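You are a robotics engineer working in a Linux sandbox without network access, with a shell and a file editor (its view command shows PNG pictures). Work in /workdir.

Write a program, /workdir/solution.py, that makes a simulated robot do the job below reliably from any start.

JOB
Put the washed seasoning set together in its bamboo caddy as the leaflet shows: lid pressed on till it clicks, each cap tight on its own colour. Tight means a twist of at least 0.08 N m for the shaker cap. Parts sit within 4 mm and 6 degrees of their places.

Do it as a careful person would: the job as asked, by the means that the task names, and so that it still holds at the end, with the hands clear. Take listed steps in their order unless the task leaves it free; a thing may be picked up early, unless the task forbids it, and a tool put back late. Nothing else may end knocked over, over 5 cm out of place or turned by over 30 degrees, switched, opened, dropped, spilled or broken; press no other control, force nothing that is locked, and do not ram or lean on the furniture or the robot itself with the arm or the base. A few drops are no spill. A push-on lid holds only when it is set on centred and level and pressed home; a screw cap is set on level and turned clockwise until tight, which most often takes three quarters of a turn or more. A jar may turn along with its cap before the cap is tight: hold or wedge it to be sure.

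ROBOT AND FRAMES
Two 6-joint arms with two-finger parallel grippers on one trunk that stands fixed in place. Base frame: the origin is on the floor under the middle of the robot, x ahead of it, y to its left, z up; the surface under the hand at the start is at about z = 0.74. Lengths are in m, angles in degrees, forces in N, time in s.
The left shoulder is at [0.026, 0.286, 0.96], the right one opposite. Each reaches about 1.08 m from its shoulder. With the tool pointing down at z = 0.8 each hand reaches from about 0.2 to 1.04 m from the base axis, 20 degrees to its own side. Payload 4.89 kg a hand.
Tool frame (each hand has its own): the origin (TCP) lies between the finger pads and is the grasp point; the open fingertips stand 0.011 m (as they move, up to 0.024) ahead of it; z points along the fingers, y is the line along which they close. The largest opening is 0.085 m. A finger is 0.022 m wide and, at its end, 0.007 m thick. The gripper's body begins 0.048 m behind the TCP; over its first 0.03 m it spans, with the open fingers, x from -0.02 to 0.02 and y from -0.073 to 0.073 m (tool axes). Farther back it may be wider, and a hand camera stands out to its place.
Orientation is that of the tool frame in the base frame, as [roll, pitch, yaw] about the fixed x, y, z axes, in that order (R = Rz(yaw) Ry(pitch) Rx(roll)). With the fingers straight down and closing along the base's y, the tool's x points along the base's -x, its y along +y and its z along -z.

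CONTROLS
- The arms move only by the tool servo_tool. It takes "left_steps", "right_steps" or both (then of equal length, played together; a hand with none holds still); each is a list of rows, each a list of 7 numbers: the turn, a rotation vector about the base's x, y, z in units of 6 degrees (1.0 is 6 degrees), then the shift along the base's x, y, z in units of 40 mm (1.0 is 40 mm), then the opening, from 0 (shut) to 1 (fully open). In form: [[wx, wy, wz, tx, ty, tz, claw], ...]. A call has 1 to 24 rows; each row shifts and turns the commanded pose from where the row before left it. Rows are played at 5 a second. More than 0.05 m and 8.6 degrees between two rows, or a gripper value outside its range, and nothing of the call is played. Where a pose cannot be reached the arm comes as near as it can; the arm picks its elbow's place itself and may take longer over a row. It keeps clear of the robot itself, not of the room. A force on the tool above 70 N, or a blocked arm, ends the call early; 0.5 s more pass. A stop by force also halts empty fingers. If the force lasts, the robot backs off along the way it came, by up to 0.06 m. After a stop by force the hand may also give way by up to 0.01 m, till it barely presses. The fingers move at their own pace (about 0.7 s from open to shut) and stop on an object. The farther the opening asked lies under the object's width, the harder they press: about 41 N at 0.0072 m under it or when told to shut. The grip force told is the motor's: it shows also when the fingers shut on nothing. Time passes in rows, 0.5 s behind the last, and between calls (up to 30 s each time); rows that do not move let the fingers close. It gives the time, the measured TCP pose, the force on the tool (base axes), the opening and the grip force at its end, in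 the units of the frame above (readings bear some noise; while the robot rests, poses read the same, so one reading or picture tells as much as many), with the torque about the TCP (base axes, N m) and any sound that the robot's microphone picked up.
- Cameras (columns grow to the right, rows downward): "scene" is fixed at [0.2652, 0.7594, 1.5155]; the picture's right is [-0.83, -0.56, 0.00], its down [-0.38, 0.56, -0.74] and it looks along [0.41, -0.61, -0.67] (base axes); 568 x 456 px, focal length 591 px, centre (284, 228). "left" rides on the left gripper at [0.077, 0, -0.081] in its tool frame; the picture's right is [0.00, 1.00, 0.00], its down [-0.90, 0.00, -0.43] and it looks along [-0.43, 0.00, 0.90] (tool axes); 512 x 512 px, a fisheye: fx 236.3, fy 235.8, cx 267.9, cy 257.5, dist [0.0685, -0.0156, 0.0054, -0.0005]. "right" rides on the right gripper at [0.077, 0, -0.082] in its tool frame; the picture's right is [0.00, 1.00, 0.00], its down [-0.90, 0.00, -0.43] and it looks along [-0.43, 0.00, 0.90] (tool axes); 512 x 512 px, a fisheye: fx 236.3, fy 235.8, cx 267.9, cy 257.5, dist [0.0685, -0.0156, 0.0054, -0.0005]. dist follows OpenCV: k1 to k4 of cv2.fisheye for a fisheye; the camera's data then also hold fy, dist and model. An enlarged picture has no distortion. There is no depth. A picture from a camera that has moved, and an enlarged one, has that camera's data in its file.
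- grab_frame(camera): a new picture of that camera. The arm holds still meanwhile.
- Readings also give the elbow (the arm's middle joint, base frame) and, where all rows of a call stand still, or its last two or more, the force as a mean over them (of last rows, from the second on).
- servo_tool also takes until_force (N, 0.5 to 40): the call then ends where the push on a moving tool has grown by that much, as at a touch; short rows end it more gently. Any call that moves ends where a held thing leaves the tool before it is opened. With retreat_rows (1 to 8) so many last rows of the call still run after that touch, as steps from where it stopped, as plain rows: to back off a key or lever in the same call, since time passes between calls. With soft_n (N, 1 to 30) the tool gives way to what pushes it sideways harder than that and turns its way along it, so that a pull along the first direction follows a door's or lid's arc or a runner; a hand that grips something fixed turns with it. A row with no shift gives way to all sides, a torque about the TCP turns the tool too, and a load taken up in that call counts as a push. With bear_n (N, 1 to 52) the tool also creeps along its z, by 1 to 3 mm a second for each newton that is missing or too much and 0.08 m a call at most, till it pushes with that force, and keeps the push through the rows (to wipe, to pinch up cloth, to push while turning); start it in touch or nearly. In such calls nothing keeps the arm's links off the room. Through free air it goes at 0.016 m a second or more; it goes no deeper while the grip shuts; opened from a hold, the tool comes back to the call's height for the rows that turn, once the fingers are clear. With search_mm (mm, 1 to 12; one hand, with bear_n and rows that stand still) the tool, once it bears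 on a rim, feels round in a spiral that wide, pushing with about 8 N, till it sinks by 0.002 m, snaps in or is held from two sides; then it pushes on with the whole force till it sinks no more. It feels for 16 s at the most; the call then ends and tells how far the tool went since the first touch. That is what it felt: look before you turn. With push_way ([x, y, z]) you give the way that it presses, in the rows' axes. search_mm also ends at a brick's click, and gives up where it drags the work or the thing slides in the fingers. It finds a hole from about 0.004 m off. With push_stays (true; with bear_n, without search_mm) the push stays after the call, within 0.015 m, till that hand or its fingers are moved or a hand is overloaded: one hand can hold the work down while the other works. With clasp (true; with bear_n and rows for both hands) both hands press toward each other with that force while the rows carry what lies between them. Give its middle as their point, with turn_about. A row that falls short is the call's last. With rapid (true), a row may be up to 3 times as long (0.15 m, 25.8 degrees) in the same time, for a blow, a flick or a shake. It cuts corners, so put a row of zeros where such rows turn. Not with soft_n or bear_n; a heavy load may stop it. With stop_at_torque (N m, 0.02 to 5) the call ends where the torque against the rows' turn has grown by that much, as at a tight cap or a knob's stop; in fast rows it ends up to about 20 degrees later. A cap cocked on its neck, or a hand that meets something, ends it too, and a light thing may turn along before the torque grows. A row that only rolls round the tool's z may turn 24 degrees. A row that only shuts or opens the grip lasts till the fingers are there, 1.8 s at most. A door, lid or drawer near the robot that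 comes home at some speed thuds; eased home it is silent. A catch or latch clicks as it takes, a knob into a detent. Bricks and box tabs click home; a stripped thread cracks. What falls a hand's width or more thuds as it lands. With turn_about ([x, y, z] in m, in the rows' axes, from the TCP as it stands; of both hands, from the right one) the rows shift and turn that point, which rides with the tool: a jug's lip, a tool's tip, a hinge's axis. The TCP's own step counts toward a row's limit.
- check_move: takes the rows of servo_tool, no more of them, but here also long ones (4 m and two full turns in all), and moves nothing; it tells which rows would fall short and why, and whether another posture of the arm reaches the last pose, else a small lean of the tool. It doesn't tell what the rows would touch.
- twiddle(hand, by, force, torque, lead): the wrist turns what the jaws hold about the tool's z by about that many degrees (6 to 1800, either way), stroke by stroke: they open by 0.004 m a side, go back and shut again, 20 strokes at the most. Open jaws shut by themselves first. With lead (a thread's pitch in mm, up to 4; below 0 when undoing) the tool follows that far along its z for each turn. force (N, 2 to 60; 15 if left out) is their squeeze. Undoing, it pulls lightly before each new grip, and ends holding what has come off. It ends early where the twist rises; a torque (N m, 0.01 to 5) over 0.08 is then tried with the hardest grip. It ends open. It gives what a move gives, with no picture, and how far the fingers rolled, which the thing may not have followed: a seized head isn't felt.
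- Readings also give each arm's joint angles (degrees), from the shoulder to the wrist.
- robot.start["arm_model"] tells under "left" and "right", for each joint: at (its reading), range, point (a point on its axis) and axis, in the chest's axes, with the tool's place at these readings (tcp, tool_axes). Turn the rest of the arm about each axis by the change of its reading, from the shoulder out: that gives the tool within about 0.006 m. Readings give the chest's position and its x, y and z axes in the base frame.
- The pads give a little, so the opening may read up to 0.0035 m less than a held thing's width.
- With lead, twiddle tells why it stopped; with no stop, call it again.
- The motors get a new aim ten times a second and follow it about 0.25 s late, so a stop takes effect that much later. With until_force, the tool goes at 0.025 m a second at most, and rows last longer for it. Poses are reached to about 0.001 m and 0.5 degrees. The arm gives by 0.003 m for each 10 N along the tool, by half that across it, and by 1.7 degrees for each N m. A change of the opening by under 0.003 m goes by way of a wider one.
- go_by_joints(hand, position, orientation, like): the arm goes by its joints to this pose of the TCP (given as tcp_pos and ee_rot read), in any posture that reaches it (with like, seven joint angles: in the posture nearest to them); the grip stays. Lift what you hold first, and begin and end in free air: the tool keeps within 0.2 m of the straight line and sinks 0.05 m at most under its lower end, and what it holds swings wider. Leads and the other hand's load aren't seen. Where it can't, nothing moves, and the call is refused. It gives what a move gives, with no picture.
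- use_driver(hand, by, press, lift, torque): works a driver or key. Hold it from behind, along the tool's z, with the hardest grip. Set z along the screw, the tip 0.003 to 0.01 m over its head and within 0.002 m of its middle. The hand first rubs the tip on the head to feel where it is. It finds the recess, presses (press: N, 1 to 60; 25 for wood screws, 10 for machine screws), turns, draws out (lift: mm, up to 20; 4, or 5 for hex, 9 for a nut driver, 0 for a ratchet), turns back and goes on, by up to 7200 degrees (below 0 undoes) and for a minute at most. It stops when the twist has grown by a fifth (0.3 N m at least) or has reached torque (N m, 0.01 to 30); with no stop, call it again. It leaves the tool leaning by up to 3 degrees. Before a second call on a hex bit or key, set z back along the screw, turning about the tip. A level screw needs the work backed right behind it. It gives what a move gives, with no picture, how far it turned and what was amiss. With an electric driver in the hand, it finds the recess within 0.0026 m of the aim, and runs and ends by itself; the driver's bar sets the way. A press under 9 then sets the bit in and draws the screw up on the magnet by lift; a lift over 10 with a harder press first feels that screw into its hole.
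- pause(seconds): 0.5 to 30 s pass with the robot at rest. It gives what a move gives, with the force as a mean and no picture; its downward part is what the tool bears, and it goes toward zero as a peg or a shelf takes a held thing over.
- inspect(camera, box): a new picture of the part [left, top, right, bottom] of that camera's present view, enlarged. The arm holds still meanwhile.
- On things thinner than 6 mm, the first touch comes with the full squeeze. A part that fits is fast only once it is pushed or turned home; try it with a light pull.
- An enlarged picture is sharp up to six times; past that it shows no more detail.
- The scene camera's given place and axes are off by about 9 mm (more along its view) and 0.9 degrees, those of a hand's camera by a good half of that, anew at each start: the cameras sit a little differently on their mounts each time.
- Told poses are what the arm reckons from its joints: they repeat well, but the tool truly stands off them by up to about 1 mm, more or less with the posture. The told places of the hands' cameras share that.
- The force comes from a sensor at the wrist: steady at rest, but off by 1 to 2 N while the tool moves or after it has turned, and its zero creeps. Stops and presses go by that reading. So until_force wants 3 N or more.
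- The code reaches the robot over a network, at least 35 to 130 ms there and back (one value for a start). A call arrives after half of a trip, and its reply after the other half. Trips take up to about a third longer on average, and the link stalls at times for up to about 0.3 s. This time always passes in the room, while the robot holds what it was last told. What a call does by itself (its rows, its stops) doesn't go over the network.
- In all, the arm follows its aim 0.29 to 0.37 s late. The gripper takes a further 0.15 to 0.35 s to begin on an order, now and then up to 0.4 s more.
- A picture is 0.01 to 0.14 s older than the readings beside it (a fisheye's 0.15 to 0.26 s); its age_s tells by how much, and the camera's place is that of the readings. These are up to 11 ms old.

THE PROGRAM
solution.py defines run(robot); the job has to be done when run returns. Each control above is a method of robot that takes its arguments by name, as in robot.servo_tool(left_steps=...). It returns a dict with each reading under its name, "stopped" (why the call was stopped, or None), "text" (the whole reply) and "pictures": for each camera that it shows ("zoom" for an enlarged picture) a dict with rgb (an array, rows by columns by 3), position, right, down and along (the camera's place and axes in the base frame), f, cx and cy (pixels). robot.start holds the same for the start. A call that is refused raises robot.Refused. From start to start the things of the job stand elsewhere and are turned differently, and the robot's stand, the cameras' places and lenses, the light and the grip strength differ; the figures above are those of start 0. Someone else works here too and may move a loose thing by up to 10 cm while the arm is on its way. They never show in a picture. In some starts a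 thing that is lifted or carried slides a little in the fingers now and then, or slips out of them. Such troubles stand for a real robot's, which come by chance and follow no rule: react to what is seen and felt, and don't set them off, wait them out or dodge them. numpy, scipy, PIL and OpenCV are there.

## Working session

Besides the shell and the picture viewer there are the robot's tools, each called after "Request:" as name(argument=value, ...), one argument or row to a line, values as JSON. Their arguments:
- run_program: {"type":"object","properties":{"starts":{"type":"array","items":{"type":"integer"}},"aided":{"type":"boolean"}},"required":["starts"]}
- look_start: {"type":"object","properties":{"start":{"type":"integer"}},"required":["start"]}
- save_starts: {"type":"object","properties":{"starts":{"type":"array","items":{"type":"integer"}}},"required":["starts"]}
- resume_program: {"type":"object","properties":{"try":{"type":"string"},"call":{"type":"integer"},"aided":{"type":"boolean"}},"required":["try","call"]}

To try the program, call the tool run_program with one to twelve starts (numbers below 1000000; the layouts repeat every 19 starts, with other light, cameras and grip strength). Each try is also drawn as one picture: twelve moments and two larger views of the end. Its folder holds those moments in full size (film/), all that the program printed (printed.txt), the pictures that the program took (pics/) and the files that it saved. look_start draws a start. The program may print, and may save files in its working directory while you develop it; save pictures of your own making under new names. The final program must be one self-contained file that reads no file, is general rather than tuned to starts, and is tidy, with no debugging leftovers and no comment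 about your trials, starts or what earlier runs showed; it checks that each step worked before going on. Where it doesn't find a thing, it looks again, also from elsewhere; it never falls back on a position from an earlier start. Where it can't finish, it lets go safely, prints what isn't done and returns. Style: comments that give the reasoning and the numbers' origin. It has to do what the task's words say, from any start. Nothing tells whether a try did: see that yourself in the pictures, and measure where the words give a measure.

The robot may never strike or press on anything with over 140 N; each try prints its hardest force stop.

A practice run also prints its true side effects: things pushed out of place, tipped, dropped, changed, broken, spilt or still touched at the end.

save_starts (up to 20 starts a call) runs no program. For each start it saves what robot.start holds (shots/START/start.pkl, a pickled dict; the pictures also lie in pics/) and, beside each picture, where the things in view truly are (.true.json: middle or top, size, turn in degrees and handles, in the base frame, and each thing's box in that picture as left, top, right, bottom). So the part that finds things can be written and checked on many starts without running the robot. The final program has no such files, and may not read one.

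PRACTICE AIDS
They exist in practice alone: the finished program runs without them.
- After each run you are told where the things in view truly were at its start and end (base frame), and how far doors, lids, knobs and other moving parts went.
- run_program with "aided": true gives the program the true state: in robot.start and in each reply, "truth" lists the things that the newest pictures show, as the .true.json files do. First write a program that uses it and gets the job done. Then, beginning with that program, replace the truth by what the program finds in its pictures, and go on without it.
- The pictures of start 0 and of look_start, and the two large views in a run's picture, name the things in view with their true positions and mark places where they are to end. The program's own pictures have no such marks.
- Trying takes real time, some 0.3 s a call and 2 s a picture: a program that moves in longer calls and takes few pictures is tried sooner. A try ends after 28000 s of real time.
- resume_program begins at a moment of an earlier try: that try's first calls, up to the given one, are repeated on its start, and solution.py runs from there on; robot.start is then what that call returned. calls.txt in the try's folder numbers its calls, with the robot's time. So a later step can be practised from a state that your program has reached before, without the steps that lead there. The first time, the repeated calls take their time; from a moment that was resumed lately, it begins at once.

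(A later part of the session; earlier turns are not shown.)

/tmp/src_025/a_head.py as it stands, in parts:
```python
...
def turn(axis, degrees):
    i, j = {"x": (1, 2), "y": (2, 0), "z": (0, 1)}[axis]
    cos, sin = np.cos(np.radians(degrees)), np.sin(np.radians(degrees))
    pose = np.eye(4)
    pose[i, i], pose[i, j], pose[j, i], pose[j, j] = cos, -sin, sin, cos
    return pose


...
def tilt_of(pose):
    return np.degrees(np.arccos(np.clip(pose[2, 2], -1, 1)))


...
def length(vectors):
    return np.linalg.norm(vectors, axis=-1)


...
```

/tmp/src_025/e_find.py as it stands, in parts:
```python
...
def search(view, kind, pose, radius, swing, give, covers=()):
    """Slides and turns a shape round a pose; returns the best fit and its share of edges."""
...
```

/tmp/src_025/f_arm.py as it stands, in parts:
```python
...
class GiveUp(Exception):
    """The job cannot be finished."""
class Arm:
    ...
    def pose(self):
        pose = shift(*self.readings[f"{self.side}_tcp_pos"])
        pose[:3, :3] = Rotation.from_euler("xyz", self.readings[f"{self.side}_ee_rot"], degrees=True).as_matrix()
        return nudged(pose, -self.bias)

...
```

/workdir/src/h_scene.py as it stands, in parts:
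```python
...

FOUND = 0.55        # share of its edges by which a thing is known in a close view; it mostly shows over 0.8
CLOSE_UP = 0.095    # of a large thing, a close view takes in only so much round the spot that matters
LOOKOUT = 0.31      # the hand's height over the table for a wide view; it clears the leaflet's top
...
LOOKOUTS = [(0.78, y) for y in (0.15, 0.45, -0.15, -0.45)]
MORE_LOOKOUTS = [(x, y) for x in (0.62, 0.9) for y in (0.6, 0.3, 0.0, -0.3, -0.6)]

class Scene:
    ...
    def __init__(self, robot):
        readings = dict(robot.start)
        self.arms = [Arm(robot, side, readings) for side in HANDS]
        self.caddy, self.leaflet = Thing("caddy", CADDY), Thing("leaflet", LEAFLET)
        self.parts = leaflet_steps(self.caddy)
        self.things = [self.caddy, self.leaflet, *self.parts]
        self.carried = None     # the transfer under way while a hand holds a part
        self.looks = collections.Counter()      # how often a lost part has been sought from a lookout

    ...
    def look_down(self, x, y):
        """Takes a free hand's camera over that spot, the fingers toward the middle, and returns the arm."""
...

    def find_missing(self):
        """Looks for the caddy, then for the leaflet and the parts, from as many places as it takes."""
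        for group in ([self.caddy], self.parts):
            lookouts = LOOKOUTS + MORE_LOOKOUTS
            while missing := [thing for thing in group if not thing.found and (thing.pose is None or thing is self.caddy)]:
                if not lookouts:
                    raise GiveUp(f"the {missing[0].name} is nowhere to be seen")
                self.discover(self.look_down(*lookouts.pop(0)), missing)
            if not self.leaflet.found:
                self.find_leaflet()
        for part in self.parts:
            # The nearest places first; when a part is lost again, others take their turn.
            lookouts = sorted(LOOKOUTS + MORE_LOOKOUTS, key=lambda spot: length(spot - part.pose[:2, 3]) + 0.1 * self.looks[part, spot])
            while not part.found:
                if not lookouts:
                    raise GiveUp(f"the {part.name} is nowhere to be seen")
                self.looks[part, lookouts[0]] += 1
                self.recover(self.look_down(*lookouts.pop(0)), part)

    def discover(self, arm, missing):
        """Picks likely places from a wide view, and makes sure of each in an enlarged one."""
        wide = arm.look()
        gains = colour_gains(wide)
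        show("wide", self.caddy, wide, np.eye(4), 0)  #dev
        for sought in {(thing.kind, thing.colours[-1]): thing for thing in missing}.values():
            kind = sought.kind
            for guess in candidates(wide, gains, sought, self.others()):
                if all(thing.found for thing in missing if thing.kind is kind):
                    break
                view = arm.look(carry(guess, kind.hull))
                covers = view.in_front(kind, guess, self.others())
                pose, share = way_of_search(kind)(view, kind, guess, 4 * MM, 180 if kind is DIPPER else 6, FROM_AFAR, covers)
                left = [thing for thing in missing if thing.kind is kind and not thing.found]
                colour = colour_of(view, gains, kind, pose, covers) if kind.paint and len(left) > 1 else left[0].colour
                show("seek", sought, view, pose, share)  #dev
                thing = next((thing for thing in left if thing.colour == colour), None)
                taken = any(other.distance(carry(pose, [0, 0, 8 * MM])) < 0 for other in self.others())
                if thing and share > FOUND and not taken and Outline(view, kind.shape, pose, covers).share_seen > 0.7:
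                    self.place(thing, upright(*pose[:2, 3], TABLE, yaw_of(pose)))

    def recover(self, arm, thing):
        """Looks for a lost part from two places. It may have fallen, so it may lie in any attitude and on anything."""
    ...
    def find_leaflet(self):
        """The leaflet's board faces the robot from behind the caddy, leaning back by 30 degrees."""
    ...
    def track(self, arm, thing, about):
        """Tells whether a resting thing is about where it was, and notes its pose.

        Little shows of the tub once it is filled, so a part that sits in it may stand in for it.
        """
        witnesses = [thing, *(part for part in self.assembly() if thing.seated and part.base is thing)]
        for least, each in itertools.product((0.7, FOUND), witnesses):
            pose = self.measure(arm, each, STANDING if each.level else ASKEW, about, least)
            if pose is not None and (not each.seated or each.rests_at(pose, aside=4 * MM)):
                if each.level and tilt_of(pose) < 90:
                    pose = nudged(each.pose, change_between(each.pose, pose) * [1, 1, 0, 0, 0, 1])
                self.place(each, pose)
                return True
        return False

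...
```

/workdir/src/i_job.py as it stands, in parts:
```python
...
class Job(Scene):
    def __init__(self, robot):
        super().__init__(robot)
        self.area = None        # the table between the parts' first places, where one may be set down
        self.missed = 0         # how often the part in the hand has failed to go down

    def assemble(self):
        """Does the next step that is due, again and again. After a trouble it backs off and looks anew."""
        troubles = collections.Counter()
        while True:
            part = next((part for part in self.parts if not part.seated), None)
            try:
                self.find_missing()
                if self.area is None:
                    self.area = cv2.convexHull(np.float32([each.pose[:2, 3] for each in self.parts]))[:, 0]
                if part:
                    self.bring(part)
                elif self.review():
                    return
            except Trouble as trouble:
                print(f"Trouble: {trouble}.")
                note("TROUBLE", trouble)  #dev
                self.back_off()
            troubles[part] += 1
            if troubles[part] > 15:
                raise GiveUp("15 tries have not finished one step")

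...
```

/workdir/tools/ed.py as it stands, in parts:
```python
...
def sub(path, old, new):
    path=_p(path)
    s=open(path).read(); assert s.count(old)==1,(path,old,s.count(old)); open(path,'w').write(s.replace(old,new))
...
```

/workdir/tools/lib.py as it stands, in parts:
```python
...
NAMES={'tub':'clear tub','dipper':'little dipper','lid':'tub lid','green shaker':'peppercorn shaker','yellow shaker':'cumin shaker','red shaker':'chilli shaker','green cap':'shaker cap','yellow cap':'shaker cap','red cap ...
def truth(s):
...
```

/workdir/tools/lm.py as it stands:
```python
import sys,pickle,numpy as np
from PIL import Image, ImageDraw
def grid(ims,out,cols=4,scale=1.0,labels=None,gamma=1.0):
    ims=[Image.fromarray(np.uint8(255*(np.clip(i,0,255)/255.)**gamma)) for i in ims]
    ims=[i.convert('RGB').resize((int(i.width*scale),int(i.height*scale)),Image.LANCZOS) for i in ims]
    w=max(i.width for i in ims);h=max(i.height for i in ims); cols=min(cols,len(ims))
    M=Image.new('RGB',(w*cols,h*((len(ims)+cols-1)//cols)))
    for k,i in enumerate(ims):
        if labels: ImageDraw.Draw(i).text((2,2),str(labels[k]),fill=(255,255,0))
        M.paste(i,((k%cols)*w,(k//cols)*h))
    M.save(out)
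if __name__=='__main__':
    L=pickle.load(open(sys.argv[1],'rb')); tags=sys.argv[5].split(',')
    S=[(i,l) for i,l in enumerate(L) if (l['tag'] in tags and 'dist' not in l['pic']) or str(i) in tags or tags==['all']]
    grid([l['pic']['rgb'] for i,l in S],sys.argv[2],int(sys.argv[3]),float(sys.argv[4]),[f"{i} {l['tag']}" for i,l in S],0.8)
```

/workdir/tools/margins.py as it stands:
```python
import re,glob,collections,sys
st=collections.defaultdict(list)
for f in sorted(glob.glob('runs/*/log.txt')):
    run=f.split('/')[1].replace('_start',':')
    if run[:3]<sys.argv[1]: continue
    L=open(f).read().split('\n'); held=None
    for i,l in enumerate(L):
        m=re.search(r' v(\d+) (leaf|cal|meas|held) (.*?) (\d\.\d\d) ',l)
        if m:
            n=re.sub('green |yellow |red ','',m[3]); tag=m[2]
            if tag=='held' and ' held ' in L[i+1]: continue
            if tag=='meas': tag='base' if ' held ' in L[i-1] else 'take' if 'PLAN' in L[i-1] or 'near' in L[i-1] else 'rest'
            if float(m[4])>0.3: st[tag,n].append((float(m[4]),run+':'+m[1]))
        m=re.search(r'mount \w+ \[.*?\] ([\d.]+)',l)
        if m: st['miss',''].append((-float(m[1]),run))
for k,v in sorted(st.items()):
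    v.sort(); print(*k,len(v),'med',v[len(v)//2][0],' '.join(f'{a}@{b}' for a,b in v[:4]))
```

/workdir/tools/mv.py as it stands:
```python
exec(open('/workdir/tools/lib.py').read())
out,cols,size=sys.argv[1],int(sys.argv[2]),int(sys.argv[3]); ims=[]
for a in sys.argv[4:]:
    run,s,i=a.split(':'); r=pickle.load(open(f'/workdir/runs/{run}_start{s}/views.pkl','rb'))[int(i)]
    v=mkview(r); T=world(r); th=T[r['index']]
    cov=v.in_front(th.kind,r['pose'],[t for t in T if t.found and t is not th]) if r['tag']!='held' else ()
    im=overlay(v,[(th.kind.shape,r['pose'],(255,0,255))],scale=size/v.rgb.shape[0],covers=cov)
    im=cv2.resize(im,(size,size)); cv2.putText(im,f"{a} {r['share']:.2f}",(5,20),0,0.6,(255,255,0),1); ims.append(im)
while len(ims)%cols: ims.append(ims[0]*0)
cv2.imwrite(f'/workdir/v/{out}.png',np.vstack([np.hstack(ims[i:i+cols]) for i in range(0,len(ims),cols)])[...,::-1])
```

View /workdir/v/a.png

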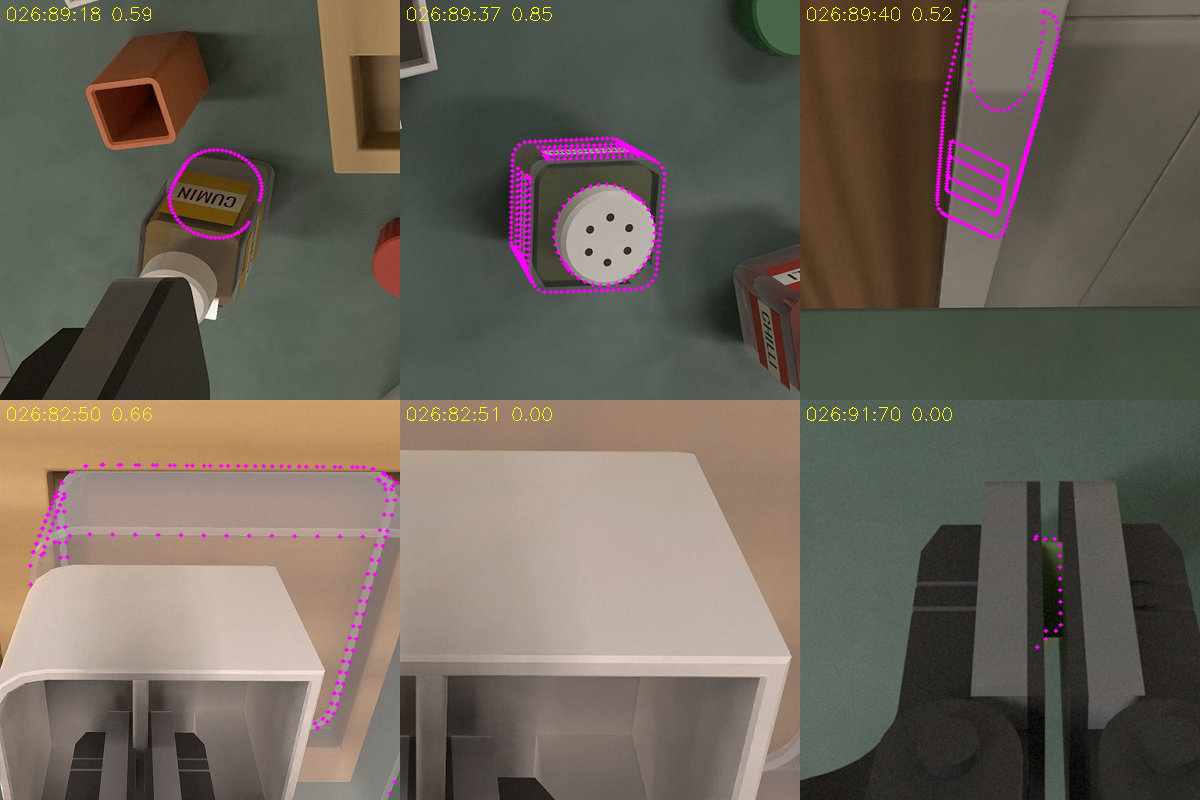

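```bash
cd /workdir; cat > /tmp/s.py <<'E'
exec(open('/workdir/tools/lib.py').read())
import re
st=collections.defaultdict(lambda:([],[]))
for d in sorted(glob.glob('runs/0[12]*')):
    if not os.path.exists(d+'/log.txt'): continue
    s=int(d.split('start')[-1]); T=truth(s); n=d[5:].replace('_start',':')
    for l in open(d+'/log.txt'):
        if 'PLAN' in l: break
        m=re.search(r' v(\d+) seek (.*?) (\d\.\d\d) F? \(\[(.*?)\]',l)
        if not m: continue
        name=NAMES.get(m[2],m[2]); p=np.array(m[4].split(','),float); k=re.sub('green |yellow |red ','',m[2])
        ok=any((t['name']==name or k=='shaker' and t['name'].endswith('shaker')) and np.hypot(*(p[:2]-t['centre'][:2]))<(0.03 if k=='caddy' else 0.007) for t in T)
        st[k][0 if ok else 1].append((float(m[3]),n+':'+m[1]))
for k,(a,b) in st.items():
    a.sort(); b.sort(reverse=True)
    print(k,len(a),'true',[x[0] for x in a[:12]],'p10',a[len(a)//10][0],'| false',len(b),*[f'{x}@{y}' for x,y in b[:7]])
E
python3 /tmp/s.py
```

```text
caddy 120 true [0.88, 0.89, 0.91, 0.93, 0.93, 0.94, 0.94, 0.95, 0.95, 0.95, 0.95, 0.95] p10 0.95 | false 0
tub 95 true [0.81, 0.83, 0.83, 0.83, 0.83, 0.83, 0.84, 0.84, 0.84, 0.85, 0.85, 0.86] p10 0.85 | false 0
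dipper well 98 true [0.84, 0.93, 0.93, 0.93, 0.93, 0.94, 0.94, 0.94, 0.94, 0.95, 0.95, 0.95] p10 0.95 | false 11 0.54@012:56:13 0.51@026:92:14 0.51@014:44:12 0.49@026:92:27 0.49@026:82:13 0.49@019:63:13 0.48@025:75:13
corner cup 393 true [0.63, 0.64, 0.72, 0.72, 0.73, 0.73, 0.74, 0.74, 0.74, 0.74, 0.74, 0.74] p10 0.76 | false 113 0.89@024:60:44 0.89@024:60:43 0.7@013:41:15 0.6@025:73:36 0.55@015:905:33 0.5@014:55:34 0.5@010:55:25
dipper 94 true [0.76, 0.76, 0.76, 0.77, 0.77, 0.79, 0.8, 0.81, 0.82, 0.82, 0.83, 0.83] p10 0.82 | false 2 0.42@026:87:17 0.4@019:68:16
seal frame 97 true [0.91, 0.91, 0.91, 0.91, 0.91, 0.92, 0.92, 0.92, 0.92, 0.92, 0.92, 0.92] p10 0.92 | false 0
cap 286 true [0.69, 0.74, 0.79, 0.84, 0.87, 0.87, 0.87, 0.88, 0.88, 0.89, 0.89, 0.9] p10 0.93 | false 87 0.96@024:60:53 0.96@024:60:52 0.95@024:60:41 0.95@024:60:40 0.9@019:62:36 0.83@013:43:37 0.8@025:81:35
lid 95 true [0.88, 0.95, 0.95, 0.95, 0.96, 0.96, 0.96, 0.96, 0.97, 0.97, 0.97, 0.97] p10 0.97 | false 2 1.0@024:60:50 1.0@024:60:49
shaker 305 true [0.47, 0.62, 0.65, 0.67, 0.67, 0.69, 0.69, 0.69, 0.7, 0.71, 0.71, 0.72] p10 0.75 | false 102 0.82@014:42:36 0.6@015:906:44 0.58@025:74:40 0.58@019:65:41 0.56@025:70:41 0.56@015:900:50 0.55@015:900:56
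```

```bash
cd /workdir; sed -i 's/runs\/0\[12\]\*.)):/runs\/01*'"'"')+glob.glob('"'"'runs\/02[5-9]*'"'"')):/; s/b\[:7\]/b[:12]/' /tmp/s.py; python3 /tmp/s.py | grep -E "cup|cap|shaker" | sed 's/.*|//'; python3 tools/mv.py a 4 300 013:41:15 025:73:36 019:62:36 013:43:37 025:81:35 014:42:36 015:906:44 025:74:40
```

```text
 false 111 0.7@013:41:15 0.6@025:73:36 0.55@015:905:33 0.5@014:55:34 0.5@010:55:25 0.48@015:900:15 0.47@014:54:34 0.47@014:50:32 0.46@017:923:15 0.46@014:57:15 0.46@014:54:35 0.46@013:44:47
 false 83 0.9@019:62:36 0.83@013:43:37 0.8@025:81:35 0.59@026:89:18 0.58@013:42:61 0.54@014:54:19 0.52@013:43:24 0.51@019:69:23 0.51@013:42:63 0.5@019:69:22 0.5@015:905:22 0.5@014:51:19
 false 101 0.82@014:42:36 0.6@015:906:44 0.58@025:74:40 0.58@019:65:41 0.56@025:70:41 0.56@015:900:50 0.55@015:900:56 0.55@015:900:49 0.55@015:900:25 0.54@026:83:16 0.53@015:900:51 0.53@015:900:24
```

View /workdir/v/a.png

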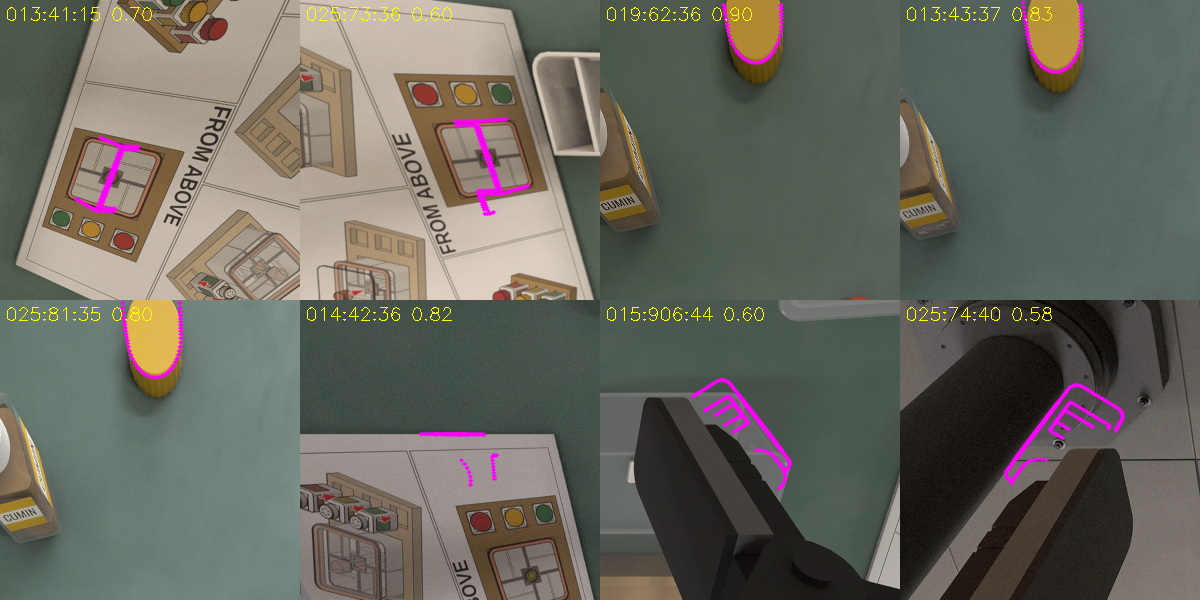

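```bash
cd /workdir; cat tools/ed.py; cat > /tmp/e.py <<'E'
import sys; sys.path.insert(0,'/workdir/tools')
from ed import *
sub('h_scene','''FOUND = 0.55        # share of its edges by which a thing is known in a close view; it mostly shows over 0.8
''','''# In a close view a thing mostly shows over 0.8 of its edges; a wrong thing or pose shows up to 0.6.
SURE = 0.7          # enough to know it anywhere
FOUND = 0.55        # enough to know it where it is expected
''')
old=open('/workdir/src/h_scene.py').read()
a=old.index('    def find_missing(self):'); b=old.index('    def discover(self')
new='''    def find_missing(self):
        """Looks for the caddy, then for the leaflet and the parts, from as many places as it takes."""
        self.survey([self.caddy])
        if not self.leaflet.found:
            self.find_leaflet()
        if self.area is None:
            self.survey(self.parts)
            self.area = cv2.convexHull(np.float32([part.pose[:2, 3] for part in self.parts]))[:, 0]
        for part in self.parts:
            # The nearest places first; when a part is lost again, others take their turn.
            lookouts = sorted(LOOKOUTS, key=lambda spot: length(spot - part.pose[:2, 3]) + 0.1 * self.looks[part, spot])
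            while not part.found:
                if not lookouts:
                    raise GiveUp(f"the {part.name} is nowhere to be seen")
                self.looks[part, lookouts[0]] += 1
                self.recover(self.look_down(*lookouts.pop(0)), part)

    def survey(self, group):
        """Finds things that stand on the table.

        If one stays missing, it may show poorly or have been taken for another. Then all are
        sought afresh, less strictly and from other places first.
        """
        for least, lookouts in ((SURE, LOOKOUTS), (0.62, LOOKOUTS[::-1])):
            for lookout in lookouts:
                if missing := [thing for thing in group if not thing.found]:
                    self.discover(self.look_down(*lookout), missing, least)
            missing = [thing for thing in group if not thing.found]
            if not missing:
                return
            for thing in group:
                thing.found = False
        raise GiveUp(f"the {missing[0].name} is nowhere to be seen")

'''
open('/workdir/src/h_scene.py','w').write(old[:a]+new+old[b:])
sub('h_scene','def discover(self, arm, missing):','def discover(self, arm, missing, least):')
sub('h_scene','if thing and share > FOUND and not taken','if thing and share > least and not taken')
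sub('h_scene','''MORE_LOOKOUTS = [(x, y)''','''LOOKOUTS += [(x, y)''')
sub('h_scene','''        self.carried = None     # the transfer under way while a hand holds a part
''','''        self.area = None        # the table between the parts' first places, where one may be set down
        self.carried = None     # the transfer under way while a hand holds a part
''')
sub('i_job','''        self.area = None        # the table between the parts' first places, where one may be set down
''','')
sub('i_job','''                if self.area is None:
                    self.area = cv2.convexHull(np.float32([each.pose[:2, 3] for each in self.parts]))[:, 0]
''','')
sub('h_scene','itertools.product((0.7, FOUND), witnesses)','itertools.product((SURE, FOUND), witnesses)')
sub('h_scene','''                if each.level and tilt_of(pose) < 90:
''','''                # A poor fit may have taken one face of a thin wall for the other; then the caddy tells more.
                if least < SURE and each.seated and self.track(arm, self.caddy, None):
                    return True
                if each.level and tilt_of(pose) < 90:
''')
E
python3 /tmp/e.py; grep -n "MORE_LOOKOUTS" -r src exp tools; ./build.sh dev; python3 tools/names.py; python3 tools/margins.py 019; sed -n '/v4[89]/,/v56/p' runs/026_start82/log.txt | head -30
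```

```text
def _p(path):
    if '/' in path: return path
    return '/workdir/src/'+path+('' if path.endswith('.py') else '.py')
def sub(path, old, new):
    path=_p(path)
    s=open(path).read(); assert s.count(old)==1,(path,old,s.count(old)); open(path,'w').write(s.replace(old,new))
def between(path, a, b, new):
    path=_p(path)
    s=open(path).read(); i=s.index(a); j=s.index(b,i+1) if b else len(s); open(path,'w').write(s[:i]+new+s[j:])
undefined set() unused set()
unused defs ['__getattr__']
base caddy 136 med 0.97 0.77@026:84:103 0.78@019:63:88 0.78@019:65:101 0.8@025:76:45
base corner cup 2 med 0.93 0.88@019:67:64 0.93@019:62:56
base dipper well 35 med 0.86 0.74@025:76:71 0.76@019:66:73 0.76@019:68:74 0.78@019:61:68
base seal frame 35 med 0.88 0.78@019:67:83 0.79@025:74:86 0.81@025:71:77 0.81@025:78:88
base shaker 103 med 0.95 0.8@025:72:104 0.82@025:77:96 0.84@019:65:114 0.86@025:73:106
base tub 212 med 0.89 0.59@025:78:72 0.61@019:59:69 0.66@026:82:50 0.66@026:91:53
cal caddy 592 med 0.96 0.88@026:86:32 0.9@019:64:3 0.9@019:68:27 0.9@025:81:28
held cap 112 med 0.96 0.8@019:68:97 0.84@019:69:96 0.85@026:82:91 0.87@025:74:102
held corner cup 176 med 0.91 0.65@019:67:63 0.67@025:78:59 0.69@025:77:60 0.75@019:58:57
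held dipper 39 med 0.9 0.78@019:67:73 0.78@025:75:73 0.78@026:90:67 0.83@025:74:74
held dipper well 53 med 0.92 0.86@019:67:43 0.88@019:64:52 0.89@019:64:55 0.89@019:64:63
held lid 35 med 0.82 0.75@019:58:83 0.75@019:61:77 0.75@026:88:76 0.77@019:60:78
held seal frame 35 med 0.94 0.83@019:64:88 0.83@025:81:68 0.84@026:92:88 0.91@026:88:72
held shaker 108 med 0.95 0.74@025:77:95 0.75@019:63:87 0.78@019:59:92 0.78@019:68:85
held tub 36 med 0.87 0.77@019:67:39 0.78@025:76:44 0.8@025:76:47 0.8@025:80:41
leaf leaflet 37 med 0.98 0.92@025:73:10 0.92@026:92:10 0.94@019:63:10 0.94@019:64:10
miss  74 med -0.51 -0.93@019:64 -0.92@019:60 -0.88@019:69 -0.88@025:81
rest caddy 34 med 0.94 0.63@025:78:114 0.78@019:59:111 0.8@026:84:119 0.85@019:66:107
rest cap 204 med 1.0 0.89@025:76:114 0.89@025:79:109 0.9@025:78:116 0.91@019:61:107
rest corner cup 166 med 0.92 0.65@025:78:61 0.71@026:87:62 0.8@025:72:51 0.8@026:92:67
rest dipper 40 med 0.91 0.82@019:67:75 0.84@025:81:66 0.85@025:75:75 0.87@025:71:70
rest dipper well 35 med 0.93 0.9@026:85:49 0.91@019:58:49 0.91@019:64:65 0.91@025:76:52
rest lid 68 med 0.91 0.8@025:78:115 0.84@026:88:78 0.85@019:59:112 0.85@025:77:89
rest seal frame 35 med 0.84 0.83@019:67:79 0.83@025:70:89 0.83@025:71:74 0.83@025:77:85
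rest shaker 101 med 0.97 0.74@019:63:89 0.75@019:68:87 0.75@019:68:95 0.77@019:59:94
rest tub 36 med 0.8 0.66@019:67:41 0.68@026:82:52 0.68@026:91:56 0.73@025:81:42
take cap 103 med 1.0 0.96@025:74:101 0.97@025:72:102 0.99@019:62:93 0.99@025:78:102
take corner cup 169 med 0.94 0.72@025:78:56 0.75@025:77:57 0.78@025:79:50 0.79@019:60:51
take dipper 40 med 0.94 0.88@025:79:68 0.88@026:91:74 0.89@019:61:66 0.9@026:91:69
take dipper well 35 med 0.99 0.85@019:67:42 0.89@025:72:42 0.93@019:63:43 0.93@025:71:42
take lid 51 med 0.95 0.78@019:67:90 0.8@019:67:94 0.81@019:67:96 0.83@019:67:91
take seal frame 36 med 0.85 0.84@019:58:78 0.84@019:67:76 0.84@019:68:76 0.84@025:70:82
take shaker 104 med 0.95 0.59@019:63:84 0.65@025:78:94 0.7@019:59:91 0.7@019:63:76
take tub 37 med 0.8 0.67@019:67:38 0.72@025:71:38 0.73@019:61:42 0.74@025:72:38
[134 231s]   v48 meas corner cup 0.91  [ 2.1  1.9  0.2  0.1 -0.  -0.3]
[137 236s] grip 2.8 38.7 [ 0.3  0.5 -0.4]
[141 243s]   v49 held corner cup 0.89  [-0.3  1.1 -0.6 -0.  -0.4  0.2]
[142 243s]   v50 meas tub 0.66  [ 2.5  0.3 -0.2 -0.1 -0.  -0.3]
[143 243s]   v51 meas dipper well 0.00  [0. 0. 0. 0. 0. 0.]
[144 243s]   v52 meas tub 0.68  [ 2.5  0.3 -0.2 -0.1 -0.  -0.4]
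[146 250s] down 0 True [ 1.2  0.5  0.4  0.1 -0.3 -0.2] [0.  0.7 0.7]
[150 255s]   v53 meas corner cup 0.91  [ 0.7 -0.2 -0.  -0.1 -0.2 -0.2]
[150 255s] PLAN corner cup left 0 3 True 0
[156 267s]   v54 meas corner cup 0.94  [ 1.2  2.   0.2 -0.   0.   0.1]
[159 272s] grip 2.8 38.7 [-0.2  0.2 -0.2]
[163 279s]   v55 held corner cup 0.94  [ 0.  -0.1 -0.4  0.  -0.2 -0.2]
[164 279s]   v56 meas tub 0.90  [-2.8 -0.5  0.1 -0.   0.   0.4]
```

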